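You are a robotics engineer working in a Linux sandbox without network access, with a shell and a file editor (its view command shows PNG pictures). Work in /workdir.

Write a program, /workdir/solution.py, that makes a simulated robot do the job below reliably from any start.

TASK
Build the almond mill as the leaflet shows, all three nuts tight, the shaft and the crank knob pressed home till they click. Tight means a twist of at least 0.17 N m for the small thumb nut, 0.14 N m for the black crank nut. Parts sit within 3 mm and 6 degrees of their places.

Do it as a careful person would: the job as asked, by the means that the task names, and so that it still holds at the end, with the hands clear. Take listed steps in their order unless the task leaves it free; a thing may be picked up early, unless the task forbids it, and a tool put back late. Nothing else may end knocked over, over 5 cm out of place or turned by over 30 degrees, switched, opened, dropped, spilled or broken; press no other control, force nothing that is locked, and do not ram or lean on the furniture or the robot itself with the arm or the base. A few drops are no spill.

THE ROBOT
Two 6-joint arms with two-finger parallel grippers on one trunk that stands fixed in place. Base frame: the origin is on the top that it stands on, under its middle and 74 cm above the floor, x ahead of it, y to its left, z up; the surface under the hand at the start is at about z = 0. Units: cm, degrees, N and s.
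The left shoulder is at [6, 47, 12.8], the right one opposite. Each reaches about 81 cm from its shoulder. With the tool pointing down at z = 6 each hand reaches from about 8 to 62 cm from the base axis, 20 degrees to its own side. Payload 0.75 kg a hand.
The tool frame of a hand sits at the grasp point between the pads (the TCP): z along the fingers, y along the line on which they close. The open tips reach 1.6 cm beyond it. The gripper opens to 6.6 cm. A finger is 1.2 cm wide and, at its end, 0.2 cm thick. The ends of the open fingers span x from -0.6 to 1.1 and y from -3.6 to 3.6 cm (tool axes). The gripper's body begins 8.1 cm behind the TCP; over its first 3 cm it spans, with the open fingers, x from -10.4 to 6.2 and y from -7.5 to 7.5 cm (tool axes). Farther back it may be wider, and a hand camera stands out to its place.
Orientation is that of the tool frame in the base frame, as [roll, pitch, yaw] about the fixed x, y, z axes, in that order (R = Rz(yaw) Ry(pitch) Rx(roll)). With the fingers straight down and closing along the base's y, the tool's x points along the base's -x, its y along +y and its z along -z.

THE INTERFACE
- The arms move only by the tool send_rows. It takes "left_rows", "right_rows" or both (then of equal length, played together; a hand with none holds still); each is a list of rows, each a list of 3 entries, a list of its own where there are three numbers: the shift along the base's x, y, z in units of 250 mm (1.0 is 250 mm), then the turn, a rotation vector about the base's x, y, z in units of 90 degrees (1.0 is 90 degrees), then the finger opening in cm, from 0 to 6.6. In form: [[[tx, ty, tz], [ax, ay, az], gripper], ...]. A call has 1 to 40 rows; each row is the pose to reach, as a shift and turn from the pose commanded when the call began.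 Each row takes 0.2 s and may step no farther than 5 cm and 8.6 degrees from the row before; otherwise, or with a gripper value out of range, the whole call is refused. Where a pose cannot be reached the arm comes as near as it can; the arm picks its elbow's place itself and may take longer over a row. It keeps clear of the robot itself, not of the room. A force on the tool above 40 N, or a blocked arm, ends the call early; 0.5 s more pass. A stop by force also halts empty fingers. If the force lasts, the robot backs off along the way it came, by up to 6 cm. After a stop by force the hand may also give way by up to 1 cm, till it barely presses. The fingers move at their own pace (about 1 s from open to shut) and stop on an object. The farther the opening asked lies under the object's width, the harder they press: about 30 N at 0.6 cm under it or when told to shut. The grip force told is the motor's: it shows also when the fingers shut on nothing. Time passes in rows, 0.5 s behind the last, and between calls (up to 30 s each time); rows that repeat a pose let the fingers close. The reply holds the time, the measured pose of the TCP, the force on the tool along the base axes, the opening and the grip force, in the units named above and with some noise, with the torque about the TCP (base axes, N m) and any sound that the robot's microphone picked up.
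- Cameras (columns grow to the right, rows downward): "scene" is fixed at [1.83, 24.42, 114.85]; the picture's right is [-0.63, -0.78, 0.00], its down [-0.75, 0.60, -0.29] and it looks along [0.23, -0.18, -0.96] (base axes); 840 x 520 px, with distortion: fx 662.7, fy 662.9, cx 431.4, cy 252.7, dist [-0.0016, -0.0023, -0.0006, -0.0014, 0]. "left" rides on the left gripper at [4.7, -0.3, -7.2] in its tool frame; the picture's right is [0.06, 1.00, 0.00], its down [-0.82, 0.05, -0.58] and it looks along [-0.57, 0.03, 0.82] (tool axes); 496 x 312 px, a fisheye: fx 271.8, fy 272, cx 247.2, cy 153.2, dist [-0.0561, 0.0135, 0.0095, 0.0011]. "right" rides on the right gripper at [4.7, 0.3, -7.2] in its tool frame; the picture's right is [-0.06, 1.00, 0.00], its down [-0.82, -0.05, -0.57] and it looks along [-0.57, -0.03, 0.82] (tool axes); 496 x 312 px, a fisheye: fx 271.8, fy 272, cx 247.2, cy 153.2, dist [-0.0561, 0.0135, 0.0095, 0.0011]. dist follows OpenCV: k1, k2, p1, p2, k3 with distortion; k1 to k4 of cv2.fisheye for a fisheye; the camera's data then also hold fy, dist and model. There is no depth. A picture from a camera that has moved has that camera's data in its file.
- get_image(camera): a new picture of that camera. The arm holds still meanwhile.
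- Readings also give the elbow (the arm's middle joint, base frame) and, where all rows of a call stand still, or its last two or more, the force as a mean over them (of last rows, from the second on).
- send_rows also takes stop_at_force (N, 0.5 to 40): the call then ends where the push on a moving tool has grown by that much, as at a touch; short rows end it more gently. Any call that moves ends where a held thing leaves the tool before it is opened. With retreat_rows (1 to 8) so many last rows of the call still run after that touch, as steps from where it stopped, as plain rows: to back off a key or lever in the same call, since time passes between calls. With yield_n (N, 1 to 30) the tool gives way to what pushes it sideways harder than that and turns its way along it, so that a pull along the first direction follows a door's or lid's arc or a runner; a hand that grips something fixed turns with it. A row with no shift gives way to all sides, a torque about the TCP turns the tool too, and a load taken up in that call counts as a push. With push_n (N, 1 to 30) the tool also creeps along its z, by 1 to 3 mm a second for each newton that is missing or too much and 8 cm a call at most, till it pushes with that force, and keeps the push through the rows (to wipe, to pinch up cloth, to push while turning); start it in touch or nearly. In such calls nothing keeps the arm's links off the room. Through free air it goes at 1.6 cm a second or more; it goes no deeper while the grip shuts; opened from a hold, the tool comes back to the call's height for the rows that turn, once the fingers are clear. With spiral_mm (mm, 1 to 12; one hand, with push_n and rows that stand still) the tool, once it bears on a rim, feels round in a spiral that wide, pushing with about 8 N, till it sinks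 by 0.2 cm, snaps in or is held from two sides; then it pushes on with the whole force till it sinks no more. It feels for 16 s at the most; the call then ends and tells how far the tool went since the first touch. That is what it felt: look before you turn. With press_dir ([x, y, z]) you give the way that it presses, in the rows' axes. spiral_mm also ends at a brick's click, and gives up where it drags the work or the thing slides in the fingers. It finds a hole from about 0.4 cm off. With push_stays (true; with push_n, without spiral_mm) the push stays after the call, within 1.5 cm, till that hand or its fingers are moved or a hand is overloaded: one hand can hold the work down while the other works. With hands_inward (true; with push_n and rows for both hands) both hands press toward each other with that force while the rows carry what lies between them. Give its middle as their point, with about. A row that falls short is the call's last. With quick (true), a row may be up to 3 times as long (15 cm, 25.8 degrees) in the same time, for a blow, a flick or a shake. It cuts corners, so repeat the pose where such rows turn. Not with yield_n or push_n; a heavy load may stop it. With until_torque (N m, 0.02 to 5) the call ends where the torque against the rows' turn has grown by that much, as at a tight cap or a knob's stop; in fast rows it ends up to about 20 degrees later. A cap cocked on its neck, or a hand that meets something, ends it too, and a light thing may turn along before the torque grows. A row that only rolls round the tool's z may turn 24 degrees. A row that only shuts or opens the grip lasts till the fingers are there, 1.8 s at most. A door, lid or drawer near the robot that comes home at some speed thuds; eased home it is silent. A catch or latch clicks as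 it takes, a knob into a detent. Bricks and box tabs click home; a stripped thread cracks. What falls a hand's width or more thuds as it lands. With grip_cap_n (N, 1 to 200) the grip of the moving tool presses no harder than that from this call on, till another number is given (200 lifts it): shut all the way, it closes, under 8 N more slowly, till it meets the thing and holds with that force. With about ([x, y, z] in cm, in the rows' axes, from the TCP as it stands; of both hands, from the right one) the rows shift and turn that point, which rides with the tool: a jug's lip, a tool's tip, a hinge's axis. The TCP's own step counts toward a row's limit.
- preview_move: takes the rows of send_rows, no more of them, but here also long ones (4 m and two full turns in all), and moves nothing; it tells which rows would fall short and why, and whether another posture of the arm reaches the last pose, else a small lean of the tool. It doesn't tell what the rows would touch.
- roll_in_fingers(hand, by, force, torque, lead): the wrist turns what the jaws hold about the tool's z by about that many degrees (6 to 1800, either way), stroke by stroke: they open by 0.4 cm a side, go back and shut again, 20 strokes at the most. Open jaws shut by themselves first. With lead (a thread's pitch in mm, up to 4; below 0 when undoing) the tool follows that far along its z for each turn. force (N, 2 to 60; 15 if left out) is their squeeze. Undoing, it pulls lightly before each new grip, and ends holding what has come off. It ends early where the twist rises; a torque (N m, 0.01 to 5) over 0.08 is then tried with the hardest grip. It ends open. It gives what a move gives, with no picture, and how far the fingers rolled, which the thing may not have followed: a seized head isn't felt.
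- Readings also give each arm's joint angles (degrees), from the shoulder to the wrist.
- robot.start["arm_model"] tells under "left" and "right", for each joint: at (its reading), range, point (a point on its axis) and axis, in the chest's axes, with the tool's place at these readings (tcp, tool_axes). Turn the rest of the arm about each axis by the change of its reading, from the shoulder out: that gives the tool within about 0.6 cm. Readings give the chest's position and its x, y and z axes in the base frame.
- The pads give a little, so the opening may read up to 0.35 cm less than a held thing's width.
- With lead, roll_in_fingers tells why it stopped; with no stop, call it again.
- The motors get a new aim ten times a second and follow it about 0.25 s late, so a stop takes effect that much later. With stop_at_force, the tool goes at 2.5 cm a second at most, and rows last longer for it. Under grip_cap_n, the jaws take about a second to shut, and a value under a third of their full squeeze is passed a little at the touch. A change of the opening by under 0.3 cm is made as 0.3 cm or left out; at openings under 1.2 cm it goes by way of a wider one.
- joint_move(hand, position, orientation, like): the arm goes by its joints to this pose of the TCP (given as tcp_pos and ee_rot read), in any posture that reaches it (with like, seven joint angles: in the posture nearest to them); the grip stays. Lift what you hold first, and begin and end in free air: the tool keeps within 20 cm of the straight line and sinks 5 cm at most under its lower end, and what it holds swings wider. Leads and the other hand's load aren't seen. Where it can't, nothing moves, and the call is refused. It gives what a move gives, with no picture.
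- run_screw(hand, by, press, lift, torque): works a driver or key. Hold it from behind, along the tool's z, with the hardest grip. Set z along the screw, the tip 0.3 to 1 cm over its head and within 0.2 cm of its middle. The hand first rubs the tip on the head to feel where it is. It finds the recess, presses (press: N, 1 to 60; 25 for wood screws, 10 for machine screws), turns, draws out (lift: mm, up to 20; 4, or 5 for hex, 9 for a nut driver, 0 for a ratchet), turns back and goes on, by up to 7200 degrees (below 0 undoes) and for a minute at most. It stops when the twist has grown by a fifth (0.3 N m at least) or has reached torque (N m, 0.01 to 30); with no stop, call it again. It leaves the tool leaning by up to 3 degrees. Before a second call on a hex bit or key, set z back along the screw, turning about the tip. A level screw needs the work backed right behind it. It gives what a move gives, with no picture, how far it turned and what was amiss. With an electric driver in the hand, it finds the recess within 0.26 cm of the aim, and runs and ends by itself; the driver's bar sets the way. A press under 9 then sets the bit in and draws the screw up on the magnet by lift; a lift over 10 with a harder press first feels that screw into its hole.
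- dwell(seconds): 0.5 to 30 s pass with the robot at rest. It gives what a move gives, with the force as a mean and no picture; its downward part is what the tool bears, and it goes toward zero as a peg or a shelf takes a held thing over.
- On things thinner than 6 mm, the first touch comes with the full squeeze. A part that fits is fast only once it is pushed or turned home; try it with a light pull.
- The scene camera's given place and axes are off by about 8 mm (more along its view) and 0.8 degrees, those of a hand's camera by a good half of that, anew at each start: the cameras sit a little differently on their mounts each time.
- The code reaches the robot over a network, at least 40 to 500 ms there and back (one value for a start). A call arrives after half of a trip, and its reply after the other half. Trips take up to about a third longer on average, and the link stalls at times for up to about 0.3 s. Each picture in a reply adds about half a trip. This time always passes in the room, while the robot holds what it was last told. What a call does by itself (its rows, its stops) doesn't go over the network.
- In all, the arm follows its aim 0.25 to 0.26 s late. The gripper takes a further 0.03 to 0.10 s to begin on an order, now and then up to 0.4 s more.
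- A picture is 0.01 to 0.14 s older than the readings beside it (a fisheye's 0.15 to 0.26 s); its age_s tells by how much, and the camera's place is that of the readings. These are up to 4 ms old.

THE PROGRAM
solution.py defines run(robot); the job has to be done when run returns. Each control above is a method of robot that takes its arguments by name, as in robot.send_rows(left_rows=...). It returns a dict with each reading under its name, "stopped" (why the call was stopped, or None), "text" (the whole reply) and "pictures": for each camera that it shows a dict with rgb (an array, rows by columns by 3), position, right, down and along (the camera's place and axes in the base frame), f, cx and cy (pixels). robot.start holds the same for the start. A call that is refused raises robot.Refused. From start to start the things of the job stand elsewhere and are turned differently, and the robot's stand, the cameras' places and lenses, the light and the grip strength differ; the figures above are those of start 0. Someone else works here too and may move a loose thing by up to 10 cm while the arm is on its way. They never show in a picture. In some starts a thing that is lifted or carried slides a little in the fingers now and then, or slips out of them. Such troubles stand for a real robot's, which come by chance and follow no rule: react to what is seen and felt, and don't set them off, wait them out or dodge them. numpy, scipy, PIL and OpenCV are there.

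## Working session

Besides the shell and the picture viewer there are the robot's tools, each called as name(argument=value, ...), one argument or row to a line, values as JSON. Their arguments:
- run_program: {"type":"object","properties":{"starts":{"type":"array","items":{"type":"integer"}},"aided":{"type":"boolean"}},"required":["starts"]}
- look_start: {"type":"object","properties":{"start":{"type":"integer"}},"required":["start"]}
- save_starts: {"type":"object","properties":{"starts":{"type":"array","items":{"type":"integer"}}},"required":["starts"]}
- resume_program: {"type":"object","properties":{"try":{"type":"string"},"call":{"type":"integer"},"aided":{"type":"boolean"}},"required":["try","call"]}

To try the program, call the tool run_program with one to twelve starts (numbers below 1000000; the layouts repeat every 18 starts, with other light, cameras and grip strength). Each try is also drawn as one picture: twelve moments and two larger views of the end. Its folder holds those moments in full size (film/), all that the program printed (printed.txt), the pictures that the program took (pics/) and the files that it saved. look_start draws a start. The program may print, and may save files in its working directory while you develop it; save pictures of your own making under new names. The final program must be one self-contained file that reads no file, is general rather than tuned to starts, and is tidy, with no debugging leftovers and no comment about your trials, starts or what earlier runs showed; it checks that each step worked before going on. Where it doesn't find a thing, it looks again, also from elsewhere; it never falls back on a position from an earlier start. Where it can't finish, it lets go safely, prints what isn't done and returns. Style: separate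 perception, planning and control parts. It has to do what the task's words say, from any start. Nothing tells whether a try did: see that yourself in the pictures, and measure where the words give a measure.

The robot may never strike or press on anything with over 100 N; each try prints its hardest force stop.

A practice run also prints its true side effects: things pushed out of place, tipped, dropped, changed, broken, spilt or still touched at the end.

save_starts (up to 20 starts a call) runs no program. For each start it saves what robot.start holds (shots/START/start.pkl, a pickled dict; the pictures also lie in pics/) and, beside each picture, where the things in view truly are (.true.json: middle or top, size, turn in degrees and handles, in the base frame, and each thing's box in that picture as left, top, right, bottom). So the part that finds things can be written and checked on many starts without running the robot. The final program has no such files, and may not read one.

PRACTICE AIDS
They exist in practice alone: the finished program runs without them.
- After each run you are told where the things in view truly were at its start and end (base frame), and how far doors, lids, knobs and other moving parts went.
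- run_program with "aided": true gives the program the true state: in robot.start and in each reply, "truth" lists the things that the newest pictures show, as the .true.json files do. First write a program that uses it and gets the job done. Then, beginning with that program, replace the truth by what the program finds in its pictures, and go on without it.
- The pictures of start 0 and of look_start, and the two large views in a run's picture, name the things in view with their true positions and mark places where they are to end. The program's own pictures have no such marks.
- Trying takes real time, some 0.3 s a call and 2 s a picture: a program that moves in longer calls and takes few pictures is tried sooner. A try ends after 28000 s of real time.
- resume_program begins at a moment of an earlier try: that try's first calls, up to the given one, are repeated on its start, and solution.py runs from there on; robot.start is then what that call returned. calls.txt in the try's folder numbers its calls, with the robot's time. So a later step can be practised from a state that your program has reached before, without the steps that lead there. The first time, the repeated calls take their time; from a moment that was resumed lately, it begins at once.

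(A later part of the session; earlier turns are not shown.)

```bash
cd /workdir/dev; cat src/17_parts.py src/18_leaflet.py src/15_arm.py src/10_solids.py; cat /tmp/a.py
```

```text
@dataclass(frozen=True)
class Grip:
    """A way to hold a part: where the pads meet it, and how the tool stands there."""

    point: tuple
    width: float
    yaw: float = 0.0
    lean: float = 0.0
    spare: float = 1.6

    @property
    def opening(self):
        return min(WIDEST, self.width + self.spare)

    @property
    def slack(self):
        """The opening at which the fingers have let go."""
        return self.width + 0.8

    def tool(self, tilt):
        """The tool's pose in the part's axes, tilted about the line on which it closes."""
        sink = 0.6 * np.cos(np.radians(tilt)) + 0.55 * abs(np.sin(np.radians(tilt))) - 0.6
        return (shift(*self.point) @ turn_z(self.yaw) @ turn_x(self.lean) @ shift(z=sink)
                @ turn_y(-tilt) @ DOWN @ shift(*-PAD))


@dataclass(frozen=True, eq=False)
class Kind:
    """A kind of thing.

    period: the turn after which it looks the same; 0 if it is round.
    rest: how deep it stands in the rest without which it would fall over.
    lie: for a part that has fallen over, its own pose in the axes of the place where it lies.
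    righted: the kind that such a part becomes as a hand turns it toward upright.
    """

    name: str
    look: tuple
    shape: Shape
    period: float = 0
    grips: tuple = ()
    rest: float = 0.0
    lie: np.ndarray = field(default_factory=shift)
    righted: "Kind" = None

    @property
    def standing(self):
        return self.righted.standing if self.righted else self


def _base_shape():
    front = [(4.3, 4.3), (4.84, 4.3), (4.84, 4.78), (5.76, 4.78), (5.76, 4.3), (6.3, 4.3),
             (6.3, 6.3), (4.3, 6.3)]
    back = front + [(4.3, 5.76), (4.78, 5.76), (4.78, 4.84), (4.3, 4.84)]
    posts = [Prism(np.array(back if y > 0 else front) * (x, y), 1.6, 6.6)
             for x in (-1, 1) for y in (-1, 1)]
    studs = [Lathe([(0, 6.6), (0.29, 6.6), (0.29, 8.85), (0, 8.85)], a, a) for a in (-5.5, 5.5)]
    return Shape(block(-7.72, 7.72, -7.72, 7.72, 0.35, 1.6), *posts, *studs)


def _drawer_shape():
    walls = [(-4.1, -4.7), (-3.6, -4.7), (-3.6, 5.0), (3.6, 5.0), (3.6, -4.7), (4.1, -4.7),
             (4.1, 5.5), (-4.1, 5.5)]
    return Shape(Prism(walls, 0, 4.0), block(-4.1, 4.1, -5.5, -4.7, 0, 4.7),
                 block(-3.6, 3.6, -4.7, 5.0, 0, 0.5))


def _flanged(bore, neck, neck_height, radius, height):
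    return Shape(Lathe([(bore, 0), (neck, 0), (neck, neck_height), (radius, neck_height),
                        (radius, height), (bore, height)]))


def _tube(bore, radius, bottom, top):
    return Lathe([(bore, bottom), (radius, bottom), (radius, top), (bore, top)])


def _both_ways(point, width, yaw=0.0, lean=0.0, spare=1.6):
    return Grip(point, width, yaw, lean, spare), Grip(point, width, yaw + 180, -lean, spare)


# Looks from above: how much lighter, redder and yellower than the table.
BLACK, SILVER, GREEN = (-0.6, 0, -0.04), (0.1, 0, -0.02), (-0.5, -0.33, 0)
BRASS, COPPER = (-0.28, 0.18, 0.65), (-0.3, 0.33, 0.45)
BEECH, WALNUT = (-0.4, 0.24, 0.35), (-0.85, 0.2, 0.18)

BASE = Kind("mill base", BLACK, _base_shape(), 360)
PANEL = Kind("side panel", BEECH, Shape(block(-4.7, 4.7, -0.4, 0.4, 0, 5.0)), 180,
             _both_ways((0, 0, 3.8), 0.8, spare=1.3), rest=1.0)
DRAWER = Kind("meal drawer", BEECH, _drawer_shape(), 360, _both_ways((0, -5.1, 3.8), 0.8))
DECK = Kind("green deck plate", GREEN,
            Shape(block(-6.7, 6.7, -6.7, 6.7, 0, 1.0,
                        [(5.5, 5.5, 0.33), (-5.5, -5.5, 0.33), (0, 0, 1.85)]),
                  _tube(2.36, 2.89, 1.0, 2.2), _tube(0.5, 0.86, 0.5, 1.6)), 180,
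            (Grip((0, 0, 1.8), 5.8, -45),))
THUMB_NUT = Kind("small thumb nut", BRASS, _flanged(0.3, 0.75, 0.54, 1.23, 1.5),
                 grips=(Grip((-0.2, 0, 1.0), 2.5),))
THREAD = [(0.39, height) for height in np.arange(9.92, 11.1, 0.125)]
SHAFT = Kind("mill shaft", SILVER,
             Shape(Lathe([(0, 0), (0.3, 0), (0.3, 1.15), (0.39, 1.15), *THREAD, (0.28, 11.3),
                          (0, 11.3)])),
             grips=(Grip((0, 0, 4.9), 0.8, spare=2.0),), rest=2.1)
CONE = Kind("cone burr", BLACK,
            Shape(Lathe([(0.44, 0), (1.4, 0), (0.9, 1.2), (0.9, 2.1), (0.44, 2.1)])),
            grips=(Grip((0, 0, 1.9), 1.8),))
RING = Kind("ring burr", BLACK, Shape(_tube(1.73, 2.28, 0, 2.2)), grips=(Grip((0, 0, 1.95), 4.6),))
WORM = Kind("feed worm", SILVER,
            Shape(Lathe([(0.44, 0.05), (1.0, 0.05), (1.0, 2.0), (0.85, 2.2), (0.44, 2.2)])),
            grips=(Grip((0, 0, 1.4), 2.0),))
HOPPER = Kind("copper hopper", COPPER,
              Shape(Lathe([(2.37, 0), (2.68, 0), (2.68, 1.37), (4.6, 4.22), (4.6, 4.8),
                           (4.23, 4.8), (4.23, 4.28), (2.37, 1.41)])),
              grips=_both_ways((0, 4.42, 4.85), 0.35))
BRIDGE = Kind("black bridge", BLACK,
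              Shape(block(-5.27, 5.27, -1.2, 1.2, 0.5, 1.3, [(0, 0, 0.75)]),
                    block(-5.27, -4.78, -1.2, 1.2, 0, 0.5), block(4.78, 5.27, -1.2, 1.2, 0, 0.5)),
              180, (Grip((0, 0, 1.05), 2.4),))
BUSH = Kind("brass bush", BRASS, _flanged(0.46, 0.68, 0.75, 1.18, 1.5),
            grips=(Grip((0, 0, 1.45), 2.35),))
CRANK = Kind("mill crank", SILVER,
             Shape(_tube(0.46, 1.14, 0, 1.17), block(0.85, 7.8, -0.78, 0.78, 0, 0.68),
                   Lathe([(0, 0.68), (0.34, 0.68), (0.34, 2.25), (0, 2.25)], 6.95)),
             360, _both_ways((2.3, 0, 0.75), 1.6))
SPACER = Kind("copper spacer", COPPER, Shape(_tube(0.47, 1.08, 0, 0.8)),
              grips=(Grip((0, 0, 0.75), 2.2),))
CRANK_NUT = Kind("black crank nut", BLACK, _flanged(0.44, 0.78, 0.58, 1.38, 1.45),
                 grips=(Grip((-0.2, 0, 1.0), 2.8),))
KNOB_PROFILE = np.array([(0, 0), (1.07, 0), (1.07, 1.6), (1.38, 2.07), (1.38, 3.08), (0.9, 3.6),
                         (0, 3.6)])
KNOB = Kind("crank knob", WALNUT, Shape(Lathe(KNOB_PROFILE)), grips=(Grip((0, 0, 2.55), 2.8),))
CRANK_WITH_KNOB = Shape(*CRANK.shape.solids[:2], Lathe(KNOB_PROFILE + (0, 0.75), 6.95))
FITTED_CRANK = replace(CRANK, grips=_both_ways((3.6, 0, 0.75), 1.6, spare=1.8))
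POST = Kind("corner post", BLACK, Shape(block(-1, 1, -1, 1, 1.6, 6.6)), 90, (Grip((0, 0, 4), 2.0),))
RACK = Kind("panel rack", BEECH,
            Shape(*(block(-3.5, 3.5, a, b, 0, 1.4)
                    for a, b in ((-5.6, -4.53), (-3.47, -0.53), (0.53, 3.47), (4.53, 5.6)))), 180)
HOLDER = Kind("shaft holder", BEECH, Shape(_tube(0.48, 1.89, 0, 2.6)))
PEG = Kind("peg rest", BEECH,
           Shape(Lathe([(0, 0), (1.6, 0), (1.6, 0.4), (0.33, 0.4), (0.33, 1.15), (0, 1.15)])))
MAST = Kind("robot's mast", BLACK, Shape(_tube(0, 5.0, 0, 7), _tube(0, 3.5, 7, 60)))
STAND = Kind("arm's stand", BLACK, Shape(_tube(0, 10.3, 0, 2), _tube(0, 6.5, 2, 18)))

# Rests are found together with the parts that stand in them.
FULL_RACK = Kind("rack of panels", BEECH,
                 Shape(*RACK.shape.solids,
                       *(block(-4.7, 4.7, y - 0.4, y + 0.4, 0.4, 5.4) for y in (-4, 0, 4))), 180)
FULL_HOLDER = Kind("shaft in its holder", BEECH,
                   Shape(*HOLDER.shape.solids, _tube(0, 0.39, 0.4, 11.8)))
CONTENTS = {FULL_RACK: [(RACK, shift())] + [(PANEL, shift(0, y, 0.4)) for y in (-4, 0, 4)],
            FULL_HOLDER: [(HOLDER, shift()), (SHAFT, shift(z=0.5))]}


def _fallen(righted, turn, *grips, period=360):
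    """A part turned over on the table; the grips are given in the part's own axes."""
    part = righted.standing
    turned = Shape(*(Moved(solid, turn) for solid in part.shape.solids))
    lie, holds = shift(*-turned.middle[:2], -turned.low[2]) @ turn, ()
    for grip in grips:
        point = np.array(grip.point, float)
        for pose in (righted.lie, lie):
            point += pose[2, :3] * max(0, LOWEST_SLANT_GRIP - apply(pose, point)[2])
        holds += _both_ways(tuple(apply(lie, point) - 0.2 * UP), grip.width,
                            heading((lie @ grip.tool(0))[:3, 1]) - 90)
    return Kind(part.name, part.look, Shape(*(Moved(solid, lie) for solid in part.shape.solids)),
                period, holds, lie=lie, righted=righted)


def _tumbled(kind, height, *leans):
    """A round part on its side, on its head, and leaning by some angles."""
    grip = Grip((0, 0, height), kind.grips[0].width)
    by_ends = Grip(tuple(kind.shape.middle), kind.shape.height, lean=90)
    on_side = _fallen(kind, turn_y(90), grip, by_ends)
    return [on_side, _fallen(on_side, turn_y(180), grip, period=0),
            *(_fallen(kind, turn_y(lean), grip) for lean in leans)]


def _fallen_kinds():
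    """The ways in which parts that were dropped come to rest."""
    kinds = [*_tumbled(THUMB_NUT, 1.04, 43), *_tumbled(BUSH, 1.12, 54), *_tumbled(KNOB, 2.55),
             *_tumbled(CRANK_NUT, 1.02, 44), _tumbled(CONE, 1.65)[1]]
    kinds += [_tumbled(kind, kind.shape.middle[2])[0] for kind in (RING, WORM, SPACER)]
    kinds += [_fallen(SHAFT, turn_y(90), *(Grip((0, 0, z), 0.8) for z in (5.6, 3.4, 8.2)))]
    top = Grip((0, 0, 1.65), 1.8)
    kinds += [_fallen(_fallen(CONE, turn_y(20), top), turn_y(108), top)]
    rims, neck = [Grip((0, y, 5.0), 0.35) for y in (-4.42, 4.42)], Grip((0, 0, 0.55), 5.4)
    kinds += [_fallen(HOPPER, turn_y(66), *rims),
              _fallen(_fallen(HOPPER, turn_y(90)), turn_y(180), neck, period=0)]
    kinds += [_fallen(CRANK, turn_x(angle), Grip((6.95, 0, 1.6), 0.7, 90)) for angle in (90, -90)]
    middle = Grip((0, 0, 0.9), 2.4)
    on_end = _fallen(BRIDGE, turn_y(90), middle)
    kinds += [on_end, _fallen(on_end, turn_y(180), middle, period=180)]
    on_end = _fallen(PANEL, turn_y(90), Grip((0, 0, 2.5), 0.8), period=180)
    flat = _fallen(on_end, turn_x(90), Grip((0, 0, 2.5), 5.0, lean=90), period=180)
    return kinds + [on_end, flat]


# How high above the table the pads have to be when the hand is tilted far.
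LOWEST_SLANT_GRIP = 0.92
FALLEN = _fallen_kinds()


def attitudes(kind):
    return [kind] + [fallen for fallen in FALLEN if fallen.standing is kind]


@dataclass(eq=False)
class Thing:
    """A thing on the table, where it was last seen."""

    kind: Kind
    pose: np.ndarray
    fitted: bool = False

    @property
    def body(self):
        return self.kind.shape, self.pose

    @property
    def middle(self):
        return apply(self.pose, self.kind.shape.middle)


@dataclass(frozen=True, eq=False)
class Step:
    """One step of the leaflet: a part, the part that guides it, and its seat in that one's axes.

    entry: the height above the seat at which the close fit begins.
    rise: the height above the seat at which the part is clear of the mill.
    leeway: how far from its seat the part may be left.
    stop: the height above the seat from which on the part is caught, and may be let go.
    thrust: how the hand bears on the top of a part that has to click home.
    pinch: how the fingers squeeze a part and its guide till it clicks home.
    torque: the twist that makes a nut tight, in N m.
    creep: the degrees by which a nut's thread turns along with it in each second of twisting.
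    """

    kind: Kind
    guide: Kind
    seat: np.ndarray
    entry: float
    rise: float
    leeway: float = 0.35
    stop: float = 0.4
    thrust: Grip = None
    pinch: Grip = None
    torque: float = 0.0
    creep: float = 0.0

    @property
    def drops_in(self):
        return not (self.thrust or self.pinch or self.torque)


def _on_shaft(kind, height, **finish):
    entry = SHAFT.shape.height - height
    return Step(kind, SHAFT, shift(z=height), entry, entry, **finish)


# Degrees by which the crank hangs down in the play that its nut leaves.
CRANK_DROOP = 2
CRANK_STEP = _on_shaft(CRANK, 8.14)
LEAFLET = [
    Step(PANEL, BASE, upright((0, 5.3, 1.6)), 4.9, 5.0),
    Step(PANEL, BASE, upright((5.3, 0, 1.6), 90), 4.9, 5.0),
    Step(PANEL, BASE, upright((-5.3, 0, 1.6), 90), 4.9, 5.0),
    Step(DRAWER, BASE, shift(0, -0.75, 1.6), 5.0, 5.0, leeway=0.12),
    Step(DECK, BASE, shift(z=6.6), 2.4, 2.4),
    Step(THUMB_NUT, DECK, shift(5.5, 5.5, 1.0), 1.25, 1.25, stop=0.85, torque=0.17),
    Step(THUMB_NUT, DECK, shift(-5.5, -5.5, 1.0), 1.25, 1.25, stop=0.85, torque=0.17),
    Step(SHAFT, DECK, shift(z=0.45), 1.15, 2.0, stop=0.75,
         thrust=Grip((0, 0, 2.4), 0.8, spare=3.2)),
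    _on_shaft(CONE, 1.2),
    Step(RING, DECK, shift(z=1.0), 1.2, 10.9, stop=0.72),
    _on_shaft(WORM, 3.25),
    Step(HOPPER, DECK, shift(z=2.2), 1.0, 9.7),
    Step(BRIDGE, SHAFT, shift(z=6.07), 4.85, 5.4, leeway=0.09),
    _on_shaft(BUSH, 6.64),
    CRANK_STEP,
    _on_shaft(SPACER, 9.34),
    _on_shaft(CRANK_NUT, 10.14, stop=0.98, torque=0.14, creep=5),
    Step(KNOB, CRANK, shift(6.95, 0, 0.7), 1.55, 1.55, stop=0.65, pinch=Grip((0, 0, 1.6), 4.4)),
]


class Kinematics:
    """One arm's geometry. Its six angles: waist, shoulder, elbow, roll, pitch and twist."""

    def __init__(self, model, chest):
        points, at = np.array(model["point"]), model["at"]
        self.sign = float(np.sign(model["axis"][0][2]))
        self.shoulder = points[1] + chest
        upper = points[3] - points[1]
        self.upper, self.fore = norm(upper), norm(points[5] - points[3])
        self.hand = norm(np.array(model["tcp"]) - points[5])
        outward = turn_z(self.sign * at[0])[:3, 0]
        self.crook = heading((upper[2], upper @ outward)) - at[1]
        self.limits = np.array(model["range"])[[0, 1, 3, 4, 5, 6]]
        self.camera = np.array([4.75, 0.3 * self.sign, -7.15])

    def angles(self, readings):
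        sign = self.sign
        return np.array(readings)[[0, 1, 3, 4, 5, 6]] * (sign, 1, 1, sign, 1, sign)

    def elbow(self, angles):
        lean = turn_z(angles[0]) @ turn_y(angles[1] + self.crook)
        return self.shoulder + lean[:3, 2] * self.upper

    def overhang(self, angles):
        """How far the upper arm stands out sideways beyond its shoulder."""
        waist, lean = np.radians(angles[:2])
        return (np.sign(self.shoulder[1]) * self.upper * np.sin(lean) * np.sin(waist)
                + 4.6 * abs(np.cos(waist)) + 1.5 * abs(np.sin(waist)))

    def hand_overhang(self, pose):
        beside = apply(pose, HAND_POINTS)[:, 1] - self.shoulder[1]
        return (np.sign(self.shoulder[1]) * beside).max()

    def hand_gap(self, pose):
        """How far the hand's middle is from the shoulder."""
        return norm(apply(pose, (0, 0, -9)) - self.shoulder)

    def wrist(self, pose):
        """The way from the shoulder to the wrist for a tool pose."""
        return pose[:3, 3] - pose[:3, 2] * self.hand - self.shoulder

    def forward(self, angles):
        forearm = turn_z(angles[0]) @ turn_y(angles[1] + angles[2]) @ shift(z=self.fore)
        wrist = turn_z(angles[3]) @ turn_y(angles[4]) @ turn_z(angles[5])
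        return shift(*self.elbow(angles)) @ forearm @ wrist @ shift(z=self.hand)

    def solve(self, pose):
        """The angles for a tool pose, elbow up and wrist bent down; None out of reach."""
        wrist = self.wrist(pose)
        span, a, b = norm(wrist), self.upper, self.fore
        if not 5 < span < a + b:
            return None
        waist, lean = heading(wrist), heading((wrist[2], norm(wrist[:2])))
        upper = lean - np.degrees(np.arccos((a * a + span * span - b * b) / (2 * a * span)))
        fore = lean + np.degrees(np.arccos((b * b + span * span - a * a) / (2 * b * span)))
        rest = (turn_z(waist) @ turn_y(fore))[:3, :3].T @ pose[:3, :3]
        return np.array([waist, upper - self.crook, fore - upper + self.crook,
                         heading(rest[:, 2]), tilt_of(rest), heading((-rest[2, 0], rest[2, 1]))])


# One finger in the tool's axes, with y counted outward from its pad: its blade, its root,
# and the three edges that its own camera sees against the background.
FINGER_BLADE = [(-0.3, 0, 1.6), (0.82, 0, 1.6), (-0.3, 0.17, 1.6), (0.82, 0.17, 1.6),
                (-2.35, 0.6, -4.2), (-2.35, 2.6, -4.2), (2.2, 0.65, -4.2), (2.0, 2.6, -4.2),
                (1.65, 2.05, -2.5)]
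FINGER_ROOT = [(x, y, z) for y in (0.65, 2.62)
               for x, z in ((2.1, -3.9), (2.6, -4.45), (2.7, -5.2), (2.2, -7.0), (-2.2, -7.0),
                            (-2.6, -5.0), (-2.35, -4.0))]
FINGER_EDGES = [((1.61, 2.01, -2.5), (0.79, 0.17, 1.6)), ((0.79, 0.01, 1.6), (-0.16, 0, 1.6)),
                ((-0.16, 0, 1.6), (-2.31, 0.6, -4.2))]
FINGER_HULLS = [ConvexHull(points).equations for points in (FINGER_BLADE, FINGER_ROOT)]
PAD = np.array([0.2, 0.0, 1.0])
WIDEST = 6.6

# The hand behind the fingers as boxes (x, y and z ranges): rail, motor, and the two cameras.
HAND_BOXES = [((-2.6, 2.3), (-7.5, 7.5), (-11.3, -8.1)), ((-3.4, 2.0), (-2.2, 2.2), (-21, -12)),
              ((2.8, 6.2), (-1.2, 1.2), (-9.0, -6.9)), ((-10.6, -3.4), (-2.3, 2.3), (-13, -9.6))]


def grid(box, step):
    axes = [np.linspace(low, high, int(np.ceil((high - low) / step)) + 1) for low, high in box]
    return np.array(list(itertools.product(*axes)))


HAND_POINTS = np.vstack([grid(box, 1.8) for box in HAND_BOXES])
FINGER_POINTS = np.vstack([np.linspace(FINGER_BLADE[tip], FINGER_BLADE[root], 6)
                           for tip, root in ((0, 4), (1, 6), (2, 5), (3, 7))] + [FINGER_ROOT])


def both_fingers(points, opening):
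    """Points of one finger as those of both, in the tool's axes."""
    points = np.array(points, float) + (0, opening / 2, 0)
    return np.concatenate([points, points * (1, -1, 1)])


OPEN_HAND = np.vstack([HAND_POINTS, both_fingers(FINGER_POINTS, WIDEST)])


class Prism:
    """A polygon drawn up from one height to another, with round holes (x, y, radius)."""

    def __init__(self, corners, bottom, top, holes=()):
        self.corners = np.array(corners, float)
        self.bottom, self.top, self.holes = bottom, top, holes
        self.sides = np.roll(self.corners, -1, 0) - self.corners

    def edges(self, eye, spacing):
        """Points along the edges, and the edges' directions there."""
        lines, rings = [], []
        for corner, side in zip(self.corners, self.sides):
            lines.append(((*corner, self.bottom), (*corner, self.top)))
            lines += [((*corner, z), (*(corner + side), z)) for z in (self.bottom, self.top)]
        for x, y, radius in self.holes:
            rings += [((x, y, z), radius) for z in (self.bottom, self.top)]
        return _sample_edges(lines, rings, spacing)

    def crossings(self, origins, rays):
        """Distances at which the rays meet each face; NaN where they miss it."""
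        offset = self.corners[None] - origins[:, None, :2]
        across = rays[:, 0:1] * self.sides[:, 1] - rays[:, 1:2] * self.sides[:, 0] + 1e-12
        far = (offset[..., 0] * self.sides[:, 1] - offset[..., 1] * self.sides[:, 0]) / across
        along = (offset[..., 0] * rays[:, 1:2] - offset[..., 1] * rays[:, 0:1]) / across
        z = origins[:, 2:] + far * rays[:, 2:]
        hit = (along >= 0) & (along <= 1) & (z >= self.bottom) & (z <= self.top)
        found = [np.where(hit, far, np.nan)]
        for level in (self.bottom, self.top):
            far = (level - origins[:, 2:]) / (rays[:, 2:] + 1e-12)
            inside = self._covers(origins[:, :2] + far * rays[:, :2])
            found.append(np.where(inside[:, None], far, np.nan))
        return np.hstack(found)

    def _covers(self, points):
        offset = points[:, None] - self.corners[None]
        share = offset[..., 1] / (self.sides[:, 1] + 1e-12)
        crossed = (share >= 0) & (share < 1) & (offset[..., 0] < share * self.sides[:, 0])
        inside = crossed.sum(1) % 2 == 1
        for x, y, radius in self.holes:
            inside &= norm(points - (x, y)) > radius
        return inside

    def hull(self):
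        return np.array([(*c, z) for c in self.corners for z in (self.bottom, self.top)])

    def excess(self, points):
        """How far the points lie outside the bounding box, along each of its axes."""
        hull = self.hull()
        return np.maximum(hull.min(0) - points, points - hull.max(0))


class Lathe:
    """A closed profile of (radius, height) points, turned about an upright axis."""

    def __init__(self, profile, x=0.0, y=0.0):
        self.profile = np.array(profile, float)
        self.centre = np.array([x, y, 0.0])
        self.steps = np.roll(self.profile, -1, 0) - self.profile

    def edges(self, eye, spacing):
        """Points along the rims and along the outline seen from the eye, with directions."""
        eye = eye - self.centre
        lines = []
        for (r, z), (dr, dz) in zip(self.profile, self.steps):
            if abs(dz) < 0.1 or r + dr / 2 < 0.01:
                continue
            cosine = (r + dr / dz * (eye[2] - z)) / max(norm(eye[:2]), 1e-6)
            for side in (-1, 1) if abs(cosine) < 1 else ():
                angle = np.arctan2(eye[1], eye[0]) + side * np.arccos(cosine)
                out = np.array([np.cos(angle), np.sin(angle), 0.0])
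                start = self.centre + out * r + UP * z
                lines.append((start, start + out * dr + UP * dz))
        rings = [(self.centre + UP * z, r) for r, z in self.profile if r > 0]
        return _sample_edges(lines, rings, spacing)

    def crossings(self, origins, rays):
        """Distances at which the rays meet each face; NaN where they miss it."""
        origins = origins - self.centre
        found = []
        for (r, z), (dr, dz) in zip(self.profile, self.steps):
            if r + dr / 2 < 0.01:
                continue
            if abs(dz) < 1e-6:
                far = (z - origins[:, 2]) / (rays[:, 2] + 1e-12)
                share = (norm(origins[:, :2] + far[:, None] * rays[:, :2]) - r) / dr
                found.append(np.where((share >= 0) & (share <= 1), far, np.nan))
                continue
            radius, growth = r + dr / dz * (origins[:, 2] - z), dr / dz * rays[:, 2]
            a = (rays[:, :2] ** 2).sum(1) - growth ** 2 + 1e-12
            b = (rays[:, :2] * origins[:, :2]).sum(1) - radius * growth
            square = b * b - a * ((origins[:, :2] ** 2).sum(1) - radius ** 2)
            for sign in (-1, 1):
                far = (sign * np.sqrt(np.abs(square)) - b) / a
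                share = (origins[:, 2] + far * rays[:, 2] - z) / dz
                found.append(np.where((square > 0) & (share >= 0) & (share <= 1), far, np.nan))
        return np.array(found).T

    def hull(self):
        return np.vstack([circle(r, 12, z) for r, z in self.profile]) + self.centre

    def excess(self, points):
        """How far the points lie outside the bounding cylinder, across and along it."""
        (radius, top), bottom = self.profile.max(0), self.profile[:, 1].min()
        return np.c_[norm(points[:, :2] - self.centre[:2]) - radius,
                     np.maximum(bottom - points[:, 2], points[:, 2] - top)]


class Moved:
    """A solid in another pose."""

    def __init__(self, solid, pose):
        self.solid, self.pose, self.back = solid, pose, inverse(pose)

    def edges(self, eye, spacing):
        points, directions = self.solid.edges(apply(self.back, eye), spacing)
        return apply(self.pose, points), directions @ self.back[:3, :3]

    def crossings(self, origins, rays):
        return self.solid.crossings(apply(self.back, origins), rays @ self.pose[:3, :3])

    def hull(self):
        return apply(self.pose, self.solid.hull())

    def excess(self, points):
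        return self.solid.excess(apply(self.back, points))


def _sample_edges(lines, rings, spacing):
    points, directions = [], []
    for start, end in np.array(lines, float).reshape(-1, 2, 3):
        count = max(1, int(norm(end - start) / spacing))
        points.append(start + (end - start) * ((np.arange(count) + 0.5) / count)[:, None])
        directions.append(np.tile(unit(end - start), (count, 1)))
    for centre, radius in rings:
        out = circle(1.0, max(8, int(2 * np.pi * radius / spacing)))
        points.append(centre + out * radius)
        directions.append(np.c_[-out[:, 1], out[:, 0], out[:, 2]])
    return np.vstack(points), np.vstack(directions)


def block(x0, x1, y0, y1, bottom, top, holes=()):
    return Prism([(x0, y0), (x1, y0), (x1, y1), (x0, y1)], bottom, top, holes)


class Shape:
    """Solids that make up one part; its origin is in the middle of its foot."""

    def __init__(self, *solids):
        self.solids = solids
        self.hull = np.vstack([solid.hull() for solid in solids])
        self.low, self.high = self.hull.min(0), self.hull.max(0)
        self.middle = (self.low + self.high) / 2
        self.radius = float(norm(self.hull[:, :2]).max())
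        self.height = float(self.high[2])

    def edges(self, eye, spacing):
        edges = (solid.edges(eye, spacing) for solid in self.solids)
        return tuple(map(np.vstack, zip(*edges)))

    def hides(self, points, eye):
        """Which of the points the shape keeps from the eye's sight."""
        rays, reach = unit(eye - points), norm(eye - points)
        hidden = np.zeros(len(points), bool)
        near = norm(np.cross(self.middle - points, rays)) < norm(self.high - self.middle)
        for solid in self.solids:
            test = np.flatnonzero(near & ~hidden)
            if len(test):
                far = solid.crossings(points[test], rays[test])
                hidden[test] = ((far > 0.06) & (far < reach[test, None])).any(1)
        return hidden

    def clearance(self, points):
        """Each point's distance from the shape's rough bounds; below zero inside them."""
        excesses = (solid.excess(points) for solid in self.solids)
        return np.min([norm(np.maximum(e, 0)) + np.minimum(e.max(1), 0) for e in excesses], 0)


def clearance(bodies, points):
    """Each point's distance from the nearest of some bodies, which are (shape, pose) pairs."""
    return np.min([shape.clearance(apply(inverse(pose), points)) for shape, pose in bodies]
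                  + [np.full(len(points), np.inf)], 0)


import sys;sys.path.insert(0,'/workdir/dev')
from fp import *
import re
from multiprocessing import Pool
def cases():
    for d in sorted(glob.glob('/workdir/runs/04[014]*')+glob.glob('/workdir/runs/03[5-9]*')):
        if not os.path.exists(d+'/log.txt'): continue
        a=b=None
        for l in open(d+'/log.txt',errors='ignore'):
            m=re.match(r'\[(\d+)\] (SEEN|GRIPPED|=====) (small thumb nut|brass bush) (\d|w|att \d+)',l)
            if not m: continue
            if m[2]=='=====': ok=m[4]=='att 0'
            elif m[4]=='1': a=int(m[1]);p=np.array(re.findall(r'\[([-\d. e]+)\]',l)[2].split(),float)
            elif m[4]=='2': b=int(m[1])
            elif m[4]=='w' and a and b and 'tilt 0' in l and locals().get('ok',1): yield os.path.basename(d),m[3],(a,b,int(m[1])),p;a=b=None
def bore(v,k,pose):
    out=[]
    for r in (.3,.46):
        pts=circle(r,32,1.5);P=apply(pose,pts);px=v.project(P);nm=unit(v.project(apply(pose,pts*(1.02,1.02,1)))-px)
        tg=unit(np.roll(px,-1,0)-np.roll(px,1,0));nm=tg[:,::-1]*(1,-1)
        mv=offsets_within(1,3,3)[:,None,:2];out.append(edge_support(v,Outline(pts,px,nm),mv).max())
    return out[0]-out[1]
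def one(c):
    run,name,ns,p=c
    if run=='043_start100':
        cal,things,_,_=resurvey(run);V=[pv(run,n,cal,o) for n,o in zip(ns,(6.59,4.1,2.25))]
    else: V=[view(run,n) for n in ns];things=state(run,max(ns[0],int(sorted(glob.glob(rundir(run)+"/state_*"))[0].split("_")[-1][:-4])))[1]
    if p[2]>1.2: return None
    pose=shift(*p[:2],p[2]-.75);oth=[t.body for t in things if 2<flat_distance(t.pose,pose)<10 and not t.kind.standing.name==name];R=[]
    for k in (THUMB_NUT,BUSH):
        f1=locate(V[:2],k.shape,pose,1.0,0,oth,lift=.003);f2=locate(V[:2],k.shape,f1.pose,.3,0,oth,lift=.3)
        f3=locate(V[1:2],k.shape,pose,1.0,0,oth,lift=.05)
        R.append((f1.support,f2.support,f3.support,bore(V[1],k,f2.pose),f2.pose[2,3]))
    R=np.array(R);return run,name,ns,*(R[0,:3]-R[1,:3]),R[0,3],R[1,3],V[2].opening,R[0,4],R[1,4]
C=list(cases())+[('043_start100','brass bush',(262,268,272),np.array([19.1,15.9,.75]))]
with Pool(2) as p: R=[r for r in p.map(one,C,2) if r]
print(R[-1][0],np.array(R[-1][3:]))
for nm in('small thumb nut','brass bush'):
    A=np.array([r[3:] for r in R if r[1]==nm]);print(nm,len(A));print(np.sort(A,0)[[0,1,2,3,len(A)//2,-4,-3,-2,-1]])
```

```bash
cd /workdir/dev; cat src/45_skills.py; sed -n 1,30p src/00_geometry.py; cat state.py | head -60
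```

```text
def station(x, y, z, yaw=0, tilt=0, lean=0):
    return shift(x, y, z) @ turn_z(yaw) @ turn_y(tilt) @ turn_x(lean) @ DOWN


REST = {"left": station(34, 42, 26), "right": station(30, -36, 26, 20)}


@dataclass
class Hold:
    """A thing in an arm's fingers, with its pose in the tool's axes."""

    arm: Arm
    thing: Thing
    grip: Grip
    pose: np.ndarray

    @property
    def gone(self):
        return self.arm.opening < 0.4 * self.grip.width

    def regard_as(self, kind):
        """Goes over to the axes of another attitude of the part."""
        self.pose = self.pose @ self.thing.kind.lie @ inverse(kind.lie)
        self.thing.kind = kind


class Hands:
    """Both arms, of which only one at a time is away from its rest."""

    def __init__(self, link, things):
        self.arms = {hand: Arm(link, hand) for hand in HANDS}
        self.planner = Planner({hand: arm.kinematics for hand, arm in self.arms.items()}, things)
        self.away = set(HANDS)

    def rest(self, hand):
        if hand in self.away:
            arm = self.arms[hand]
            arm.follow(self.planner.route(hand, arm.tool, REST[hand], arm.opening))
            self.away.remove(hand)

    def travel(self, hand, end, hold=None):
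        """Takes a hand to a pose through free air: empty and open, or with what it holds."""
        for other in set(HANDS) - {hand}:
            self.rest(other)
        self.away.add(hand)
        arm, end = self.arms[hand], self.planner.within_reach(hand, end)
        if hold is None:
            arm.ordered_opening = WIDEST
            arm.follow(self.planner.route(hand, arm.tool, end, WIDEST), rest=2)
            if not arm.anchored:
                arm.anchor()
        else:
            load = apply(hold.pose, hold.thing.kind.shape.hull)
            arm.follow(self.planner.route(hand, arm.tool, end, arm.opening, load, [hold.thing]),
                       pace=3.0, rest=2)
        return arm


class Plunge:
    """Takes a held thing up and down a goal's axis in fine steps, and feels what stops it.

    Only the wrist steers sideways, as the other joints have too much friction for that. Round
    the gate, the height at which a touch is expected, the arm sinks in its softest way.
    """

    def __init__(self, arm, held, goal, gate=0.0):
        self.arm, self.held, self.goal, self.gate = arm, held, goal, gate
        self.aside, self.wanted, self.posture = np.zeros(3), self.height, arm.angles
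        self.error, self.free_bearing, self.glides = np.zeros(4), 0.0, 0.7
        at_gate = self._straight(gate)
        give = arm.give(at_gate) * (0, 1, 1, 0, 0, 0)
        wrists = [arm.kinematics.wrist(arm.kinematics.forward(at_gate + lead))
                  for lead in (0, give)]
        self.bend = give / (wrists[0] - wrists[1])[2] + at_gate - self._straight(gate - 1)

    def _offset(self, tool):
        local = inverse(self.goal) @ tool @ self.held
        return np.array([local[0, 3], local[1, 3], yaw_of(local), local[2, 3]])

    @property
    def offset(self):
        """Where the thing is in the goal's axes: x, y, turn and height."""
        return self._offset(self.arm.tool)

    @property
    def height(self):
        return self.offset[3]

    @property
    def bearing(self):
        return self.arm.bearing - self.free_bearing

    def _straight(self, height):
        return self.arm.angles_for(self.goal @ shift(z=height) @ inverse(self.held))

    def _posture(self, height):
        forward, angles = self.arm.kinematics.forward, self._straight(height - self.error[3])
        angles[1:3] += self.bend[1:3] * np.clip(self.gate - height, -1, 0.6)
        angles[0] = self.arm.angles[0]
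        miss, *nudged = (self._offset(forward(angles + nudge))[:3]
                         for nudge in np.vstack([np.zeros(6), 0.01 * np.eye(6)[3:]]))
        angles[3:] -= np.linalg.solve((np.array(nudged) - miss).T / 0.01,
                                      miss + self.error[:3] - self.aside)
        return angles

    def go(self, height, wobble=()):
        """Moves to a height; the wrist then goes through the wobble's angles."""
        arm, aims = self.arm, []
        lead, count = arm.lead, 1 + int(np.ceil(abs(height - self.wanted) / 1.2))
        for level in np.linspace(self.wanted, height, count + 1)[1:]:
            posture = self._posture(level)
            lead = lead_after(lead, posture - self.posture) * (0, 1, 1, 0, 0, 0)
            self.wanted, self.posture = level, posture
            aims.append(posture + lead)
        aims += [aims[-1] + (0, 0, 0, *angles) for angles in wobble]
        # The robot leaves out very small steps; a swing of the waist's aim within its play
        # makes it take them.
        swing = np.eye(6)[0] * min(0.22, 8 / norm(arm.kinematics.wrist(arm.tool)[:2]))
        arm.play([*(aims + swing), aims[-1] - swing], touching=True)
        arm.lead = lead
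        log('  go %.2f' % height, 'lag %.2f' % (self.height - height), 'bear %.1f' % self.bearing, 'miss', self.offset[:3] - self.aside, 'err', self.error)  #D

    def glide(self, height):
        """Sinks to a height through free air, and learns how the arm strays in that."""
        before = self.height
        self.go(height)
        if self.height < before - 0.15 and self.bearing < 2:
            self.glides += 1
            self.error += (self.offset - (*self.aside, height)) / self.glides
            self.free_bearing += np.clip(self.bearing, -1.5, 1) / (self.glides + 1)

    def approach(self, height, wary=False):
        """Comes down to a height; if wary, a touch on the way is a setback."""
        if norm(self.offset[:2]) > 0.3 or abs(self.offset[2]) > 3:
            start = np.clip(self.height - 0.5, height + 1.5, height + 2)
            self.arm.move(self.goal @ shift(z=start) @ inverse(self.held))
            self.wanted, self.posture = self.height, self.arm.angles
        for above in (0.9, 0.45, 0):
            self.glide(height + above)
            if wary and self.bearing > 4 and self.height > self.wanted + 0.3:
                raise Setback("something is in the hand's way")

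    def grasp(self, width):
        """Shuts the fingers at the goal; higher up if they touch the table or a wider part."""
        self.go(0)
        if self.bearing > 2:
            self.go(self.height + 0.15)
        self.arm.set_opening(0, grip_cap_n=200)
        if 0.03 < (excess := self.arm.opening - width) < 0.5:
            log('REGRIP', excess)  #D
            self.arm.set_opening(width + 1.2)
            self.go(self.wanted + excess + 0.1)
            self.arm.set_opening(0)

    def sink(self, floor, firmness, stride=0.9):
        """Sinks till the thing bears with firmness N; tells whether it got to the floor instead."""
        for _ in range(40):
            if self.height <= floor:
                return True
            if self.bearing > firmness or self.height - self.wanted > 1.2:
                return False
            strained = self.height - self.wanted > 0.2 and self.bearing > 0.5
            step = 0.2 if strained else np.clip(self.wanted - max(floor, 0), 0.3, stride)
            self.go(self.wanted - step)
        return False

    def tap(self, entry, depth):
        """Tries a part on its guide; tells whether it went in well beyond the entry."""
        self.go(entry - depth)
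        return self.sink(entry - 0.45, 1.5, 0.3)

    def feel_rim(self):
        """Touches the guide well off its middle, and tells at what height that was."""
        aside, self.aside = self.aside, np.array([0, 0.5, 0])
        self.approach(self.gate + 0.35)
        self.tap(self.gate, 0.3)
        rim = np.clip(self.height, self.gate - 0.2, self.gate + 0.2)
        log('RIM %.2f' % (self.height - self.gate), self.offset, self.bearing)  #D
        self.back_off(aside)
        return rim

    def back_off(self, aside):
        """Lifts the thing off what it bears on, and holds it over another spot."""
        level = self.height
        self.go(level + 0.8)
        self.aside = np.array(aside)
        self.glide(level + 0.35)

    def settle(self, seated, leeway):
        """Takes a part that has entered down to its seat; tells whether it got that low."""
        self.aside = np.clip(self.offset[:3] / 2, -leeway / 3, leeway / 3)
        self.sink(-0.7, 2.5)
        for size in (1, 1, 1.5, 2):
            if self.height > seated:
                self.jiggle(size)
                self.sink(-0.7, 2 + size)
                log('JIG', self.offset)  #D
        for _ in range(4):
            if self.height > seated or norm(self.offset[:2]) < 0.6 * leeway or leeway > 0.3:
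                break
            self.back_off(self.aside - self.offset[:3] / 2)
            self.sink(-0.7, 1.5)
        return self.height < seated

    def jiggle(self, size, push=0.35):
        """Lets the wrist wobble while the arm bears down, to free a part that binds."""
        rows = np.arange(1, 25)[:, None]
        wobble = size * np.array([0.8, 0.5, 1.5]) * np.sin(2 * np.pi * rows / (12, 4.8, 8))
        self.go(self.height - push, wobble)


def press(arm, most=28):
    """Pushes down ever harder, up to most N; tells whether something was heard to click."""
    angles, height, heard = arm.angles, arm.tool[2, 3], len(arm.link.replies)
    for force in np.arange(7, most + 1, 3):
        arm.play([arm.strain(angles, force)] * 3, touching=True)
        log('  press', force, arm.tool[:3, 3], 'bear %.1f' % arm.bearing)  #D
        if arm.link.clicked_since(heard) or arm.tool[2, 3] < height - 0.7:
            break
    arm.play([arm.angles] * 2, touching=True)
    return arm.link.clicked_since(heard)


def squeeze(arm):
    """Shuts the fingers ever harder and opens them; tells whether something was heard to click."""
    heard = len(arm.link.replies)
    for force in (14, 24, 200):
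        arm.set_opening(0, grip_cap_n=force)
        arm.stay(3, touching=True)
        if arm.link.clicked_since(heard):
            break
    arm.set_opening(WIDEST)
    return arm.link.clicked_since(heard)


class Spanner:
    """Runs a nut down its thread with the fingers, stroke by stroke, and tightens it."""

    LIGHT_GRIP = 18
    # N m of the wrist's own friction that show in the twist read, and the allowance for its noise.
    FRICTION, MARGIN = 0.1, 0.09

    def __init__(self, arm, tool, width, twists):
        self.arm, self.width, (self.low, self.high) = arm, width, twists
        self.posture = arm.angles_for(tool)

    def _at(self, twist_angle):
        return np.r_[self.posture[:5], twist_angle]

    def _let_go(self):
        self.arm.play([self._at(self.arm.angles[5])], touching=True)
        self.arm.set_opening(self.width + 1.1)

    def _take_hold(self, grip):
        arm, start = self.arm, self.arm.kinematics.forward(self._at(self.low))
        self._let_go()
        arm.roll(self.low)
        if norm((arm.tool - start)[:3, 3]) > 0.22:
            arm.move(start, touching=True)
        arm.set_opening(0, grip_cap_n=grip)

    def _resisted(self, since):
        """Tells by the twist, or by the fingers' rolling aside, that the nut has stopped."""
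        arm = self.arm
        if arm.torque > self.FRICTION + 0.12 or flat_distance(arm.tool, since) > 0.25:
            return True
        if arm.torque < self.FRICTION + 0.065:
            return False
        arm.stay(4, touching=True)
        return arm.torque > self.FRICTION + 0.05

    def _stroke(self, step, push):
        """One turn of the wrist with a light grip; tells whether it met resistance."""
        arm = self.arm
        self._take_hold(self.LIGHT_GRIP)
        if push:
            arm.play([arm.strain(self._at(self.low), 3)], touching=True)
        while arm.aim[5] < self.high - 25:
            before = arm.tool
            arm.roll(min(arm.aim[5] + step, self.high - 20))
            log('  screw aim %.0f Tz %.2f' % (arm.aim[5], arm.torque), (arm.tool - arm.kinematics.forward(self.posture))[:3, 3], arm.opening)  #D
            if self._resisted(before):
                return True
        return False

    def _tighten(self, step):
        """Twists with a full grip in ever longer jerks; tells whether the twist stayed high."""
        arm = self.arm
        self._take_hold(200)
        start = arm.tool
        for jerk in (3, 3, 4, 5, 6, 6):
            arm.roll(arm.aim[5] + jerk + step.creep)
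            log('  tighten aim %.1f lag %.2f Tz %.2f' % (arm.aim[5], arm.aim[5] - arm.angles[5], arm.torque), (arm.tool - arm.kinematics.forward(self.posture))[:3, 3], arm.opening)  #D
            if arm.torque > self.FRICTION + step.torque + self.MARGIN:
                return True
            if flat_distance(arm.tool, start) > 0.4:
                break
        return False

    def screw(self, step):
        """Tells whether the nut became tight."""
        for stroke in range(18):
            if self._stroke(55 if stroke < 3 else 18, stroke % 9 < 2) and self._tighten(step):
                self._let_go()
                return True
        return False
"""Builds the almond mill of the leaflet with two soft arms and their hand cameras.

The file has five parts: geometry and models, perception, planning, control, and the job.
Lengths are in cm, angles in degrees, and poses are 4 x 4 matrices in the robot's base frame.
"""
import itertools
from contextlib import suppress
from copy import copy
from dataclasses import dataclass, field, replace
from functools import cached_property

import cv2
import numpy as np
from numpy.linalg import inv as inverse
from scipy.ndimage import map_coordinates
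from scipy.optimize import linear_sum_assignment
from scipy.spatial import ConvexHull
from scipy.spatial.transform import Rotation

# ======================================================================================
# GEOMETRY AND MODELS
# ======================================================================================

HANDS = ("left", "right")
UP = np.array([0.0, 0.0, 1.0])
DOWN = np.diag([-1.0, 1.0, -1.0, 1.0])


def first(option):
    return option[0]
from load import *
def state(run,n):
    fs=sorted(glob.glob(rundir(run)+'/state_*.pkl'),key=lambda f:int(f.split('_')[-1][:-4]))
    f=[f for f in fs if int(f.split('_')[-1][:-4])<=n][-1];d=pickle.load(open(f,'rb'))
    things=[];parts={}
    for nm,p,ft,m,lo,hi in d['things']:
        t=Thing(KINDS.get(nm) or Kind(nm,SILVER,Shape(block(lo[0],hi[0],lo[1],hi[1],lo[2],hi[2]))),p,ft);things.append(t)
        if m: parts[t.kind]=t
    P=Planner(KIN,things);c=P.clutter=Clutter.__new__(Clutter);c.heights=d['clutter']
    return P,things,parts,d
def gaps(things,tool,opening):
    for nm,pts in(('body',HAND_POINTS),('fing',both_fingers(FINGER_POINTS,opening))):
        w=apply(tool,pts);o=[]
        for t in things:
            c=t.kind.shape.clearance(apply(inverse(t.pose),w));o.append((round(float(c.min()),2),t.kind.name,pts[c.argmin()].round(1).tolist()))
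        print('  ',nm,sorted(o)[:3])
if __name__=='__main__':
  for a in sys.argv[1:]:
    run,n=a.split(':');n=int(n);P,things,parts,d=state(run,n);v=view(run,n);print(a,v.hand,v.tool[:3,3],v.angles);gaps(things,v.tool,v.opening)
```

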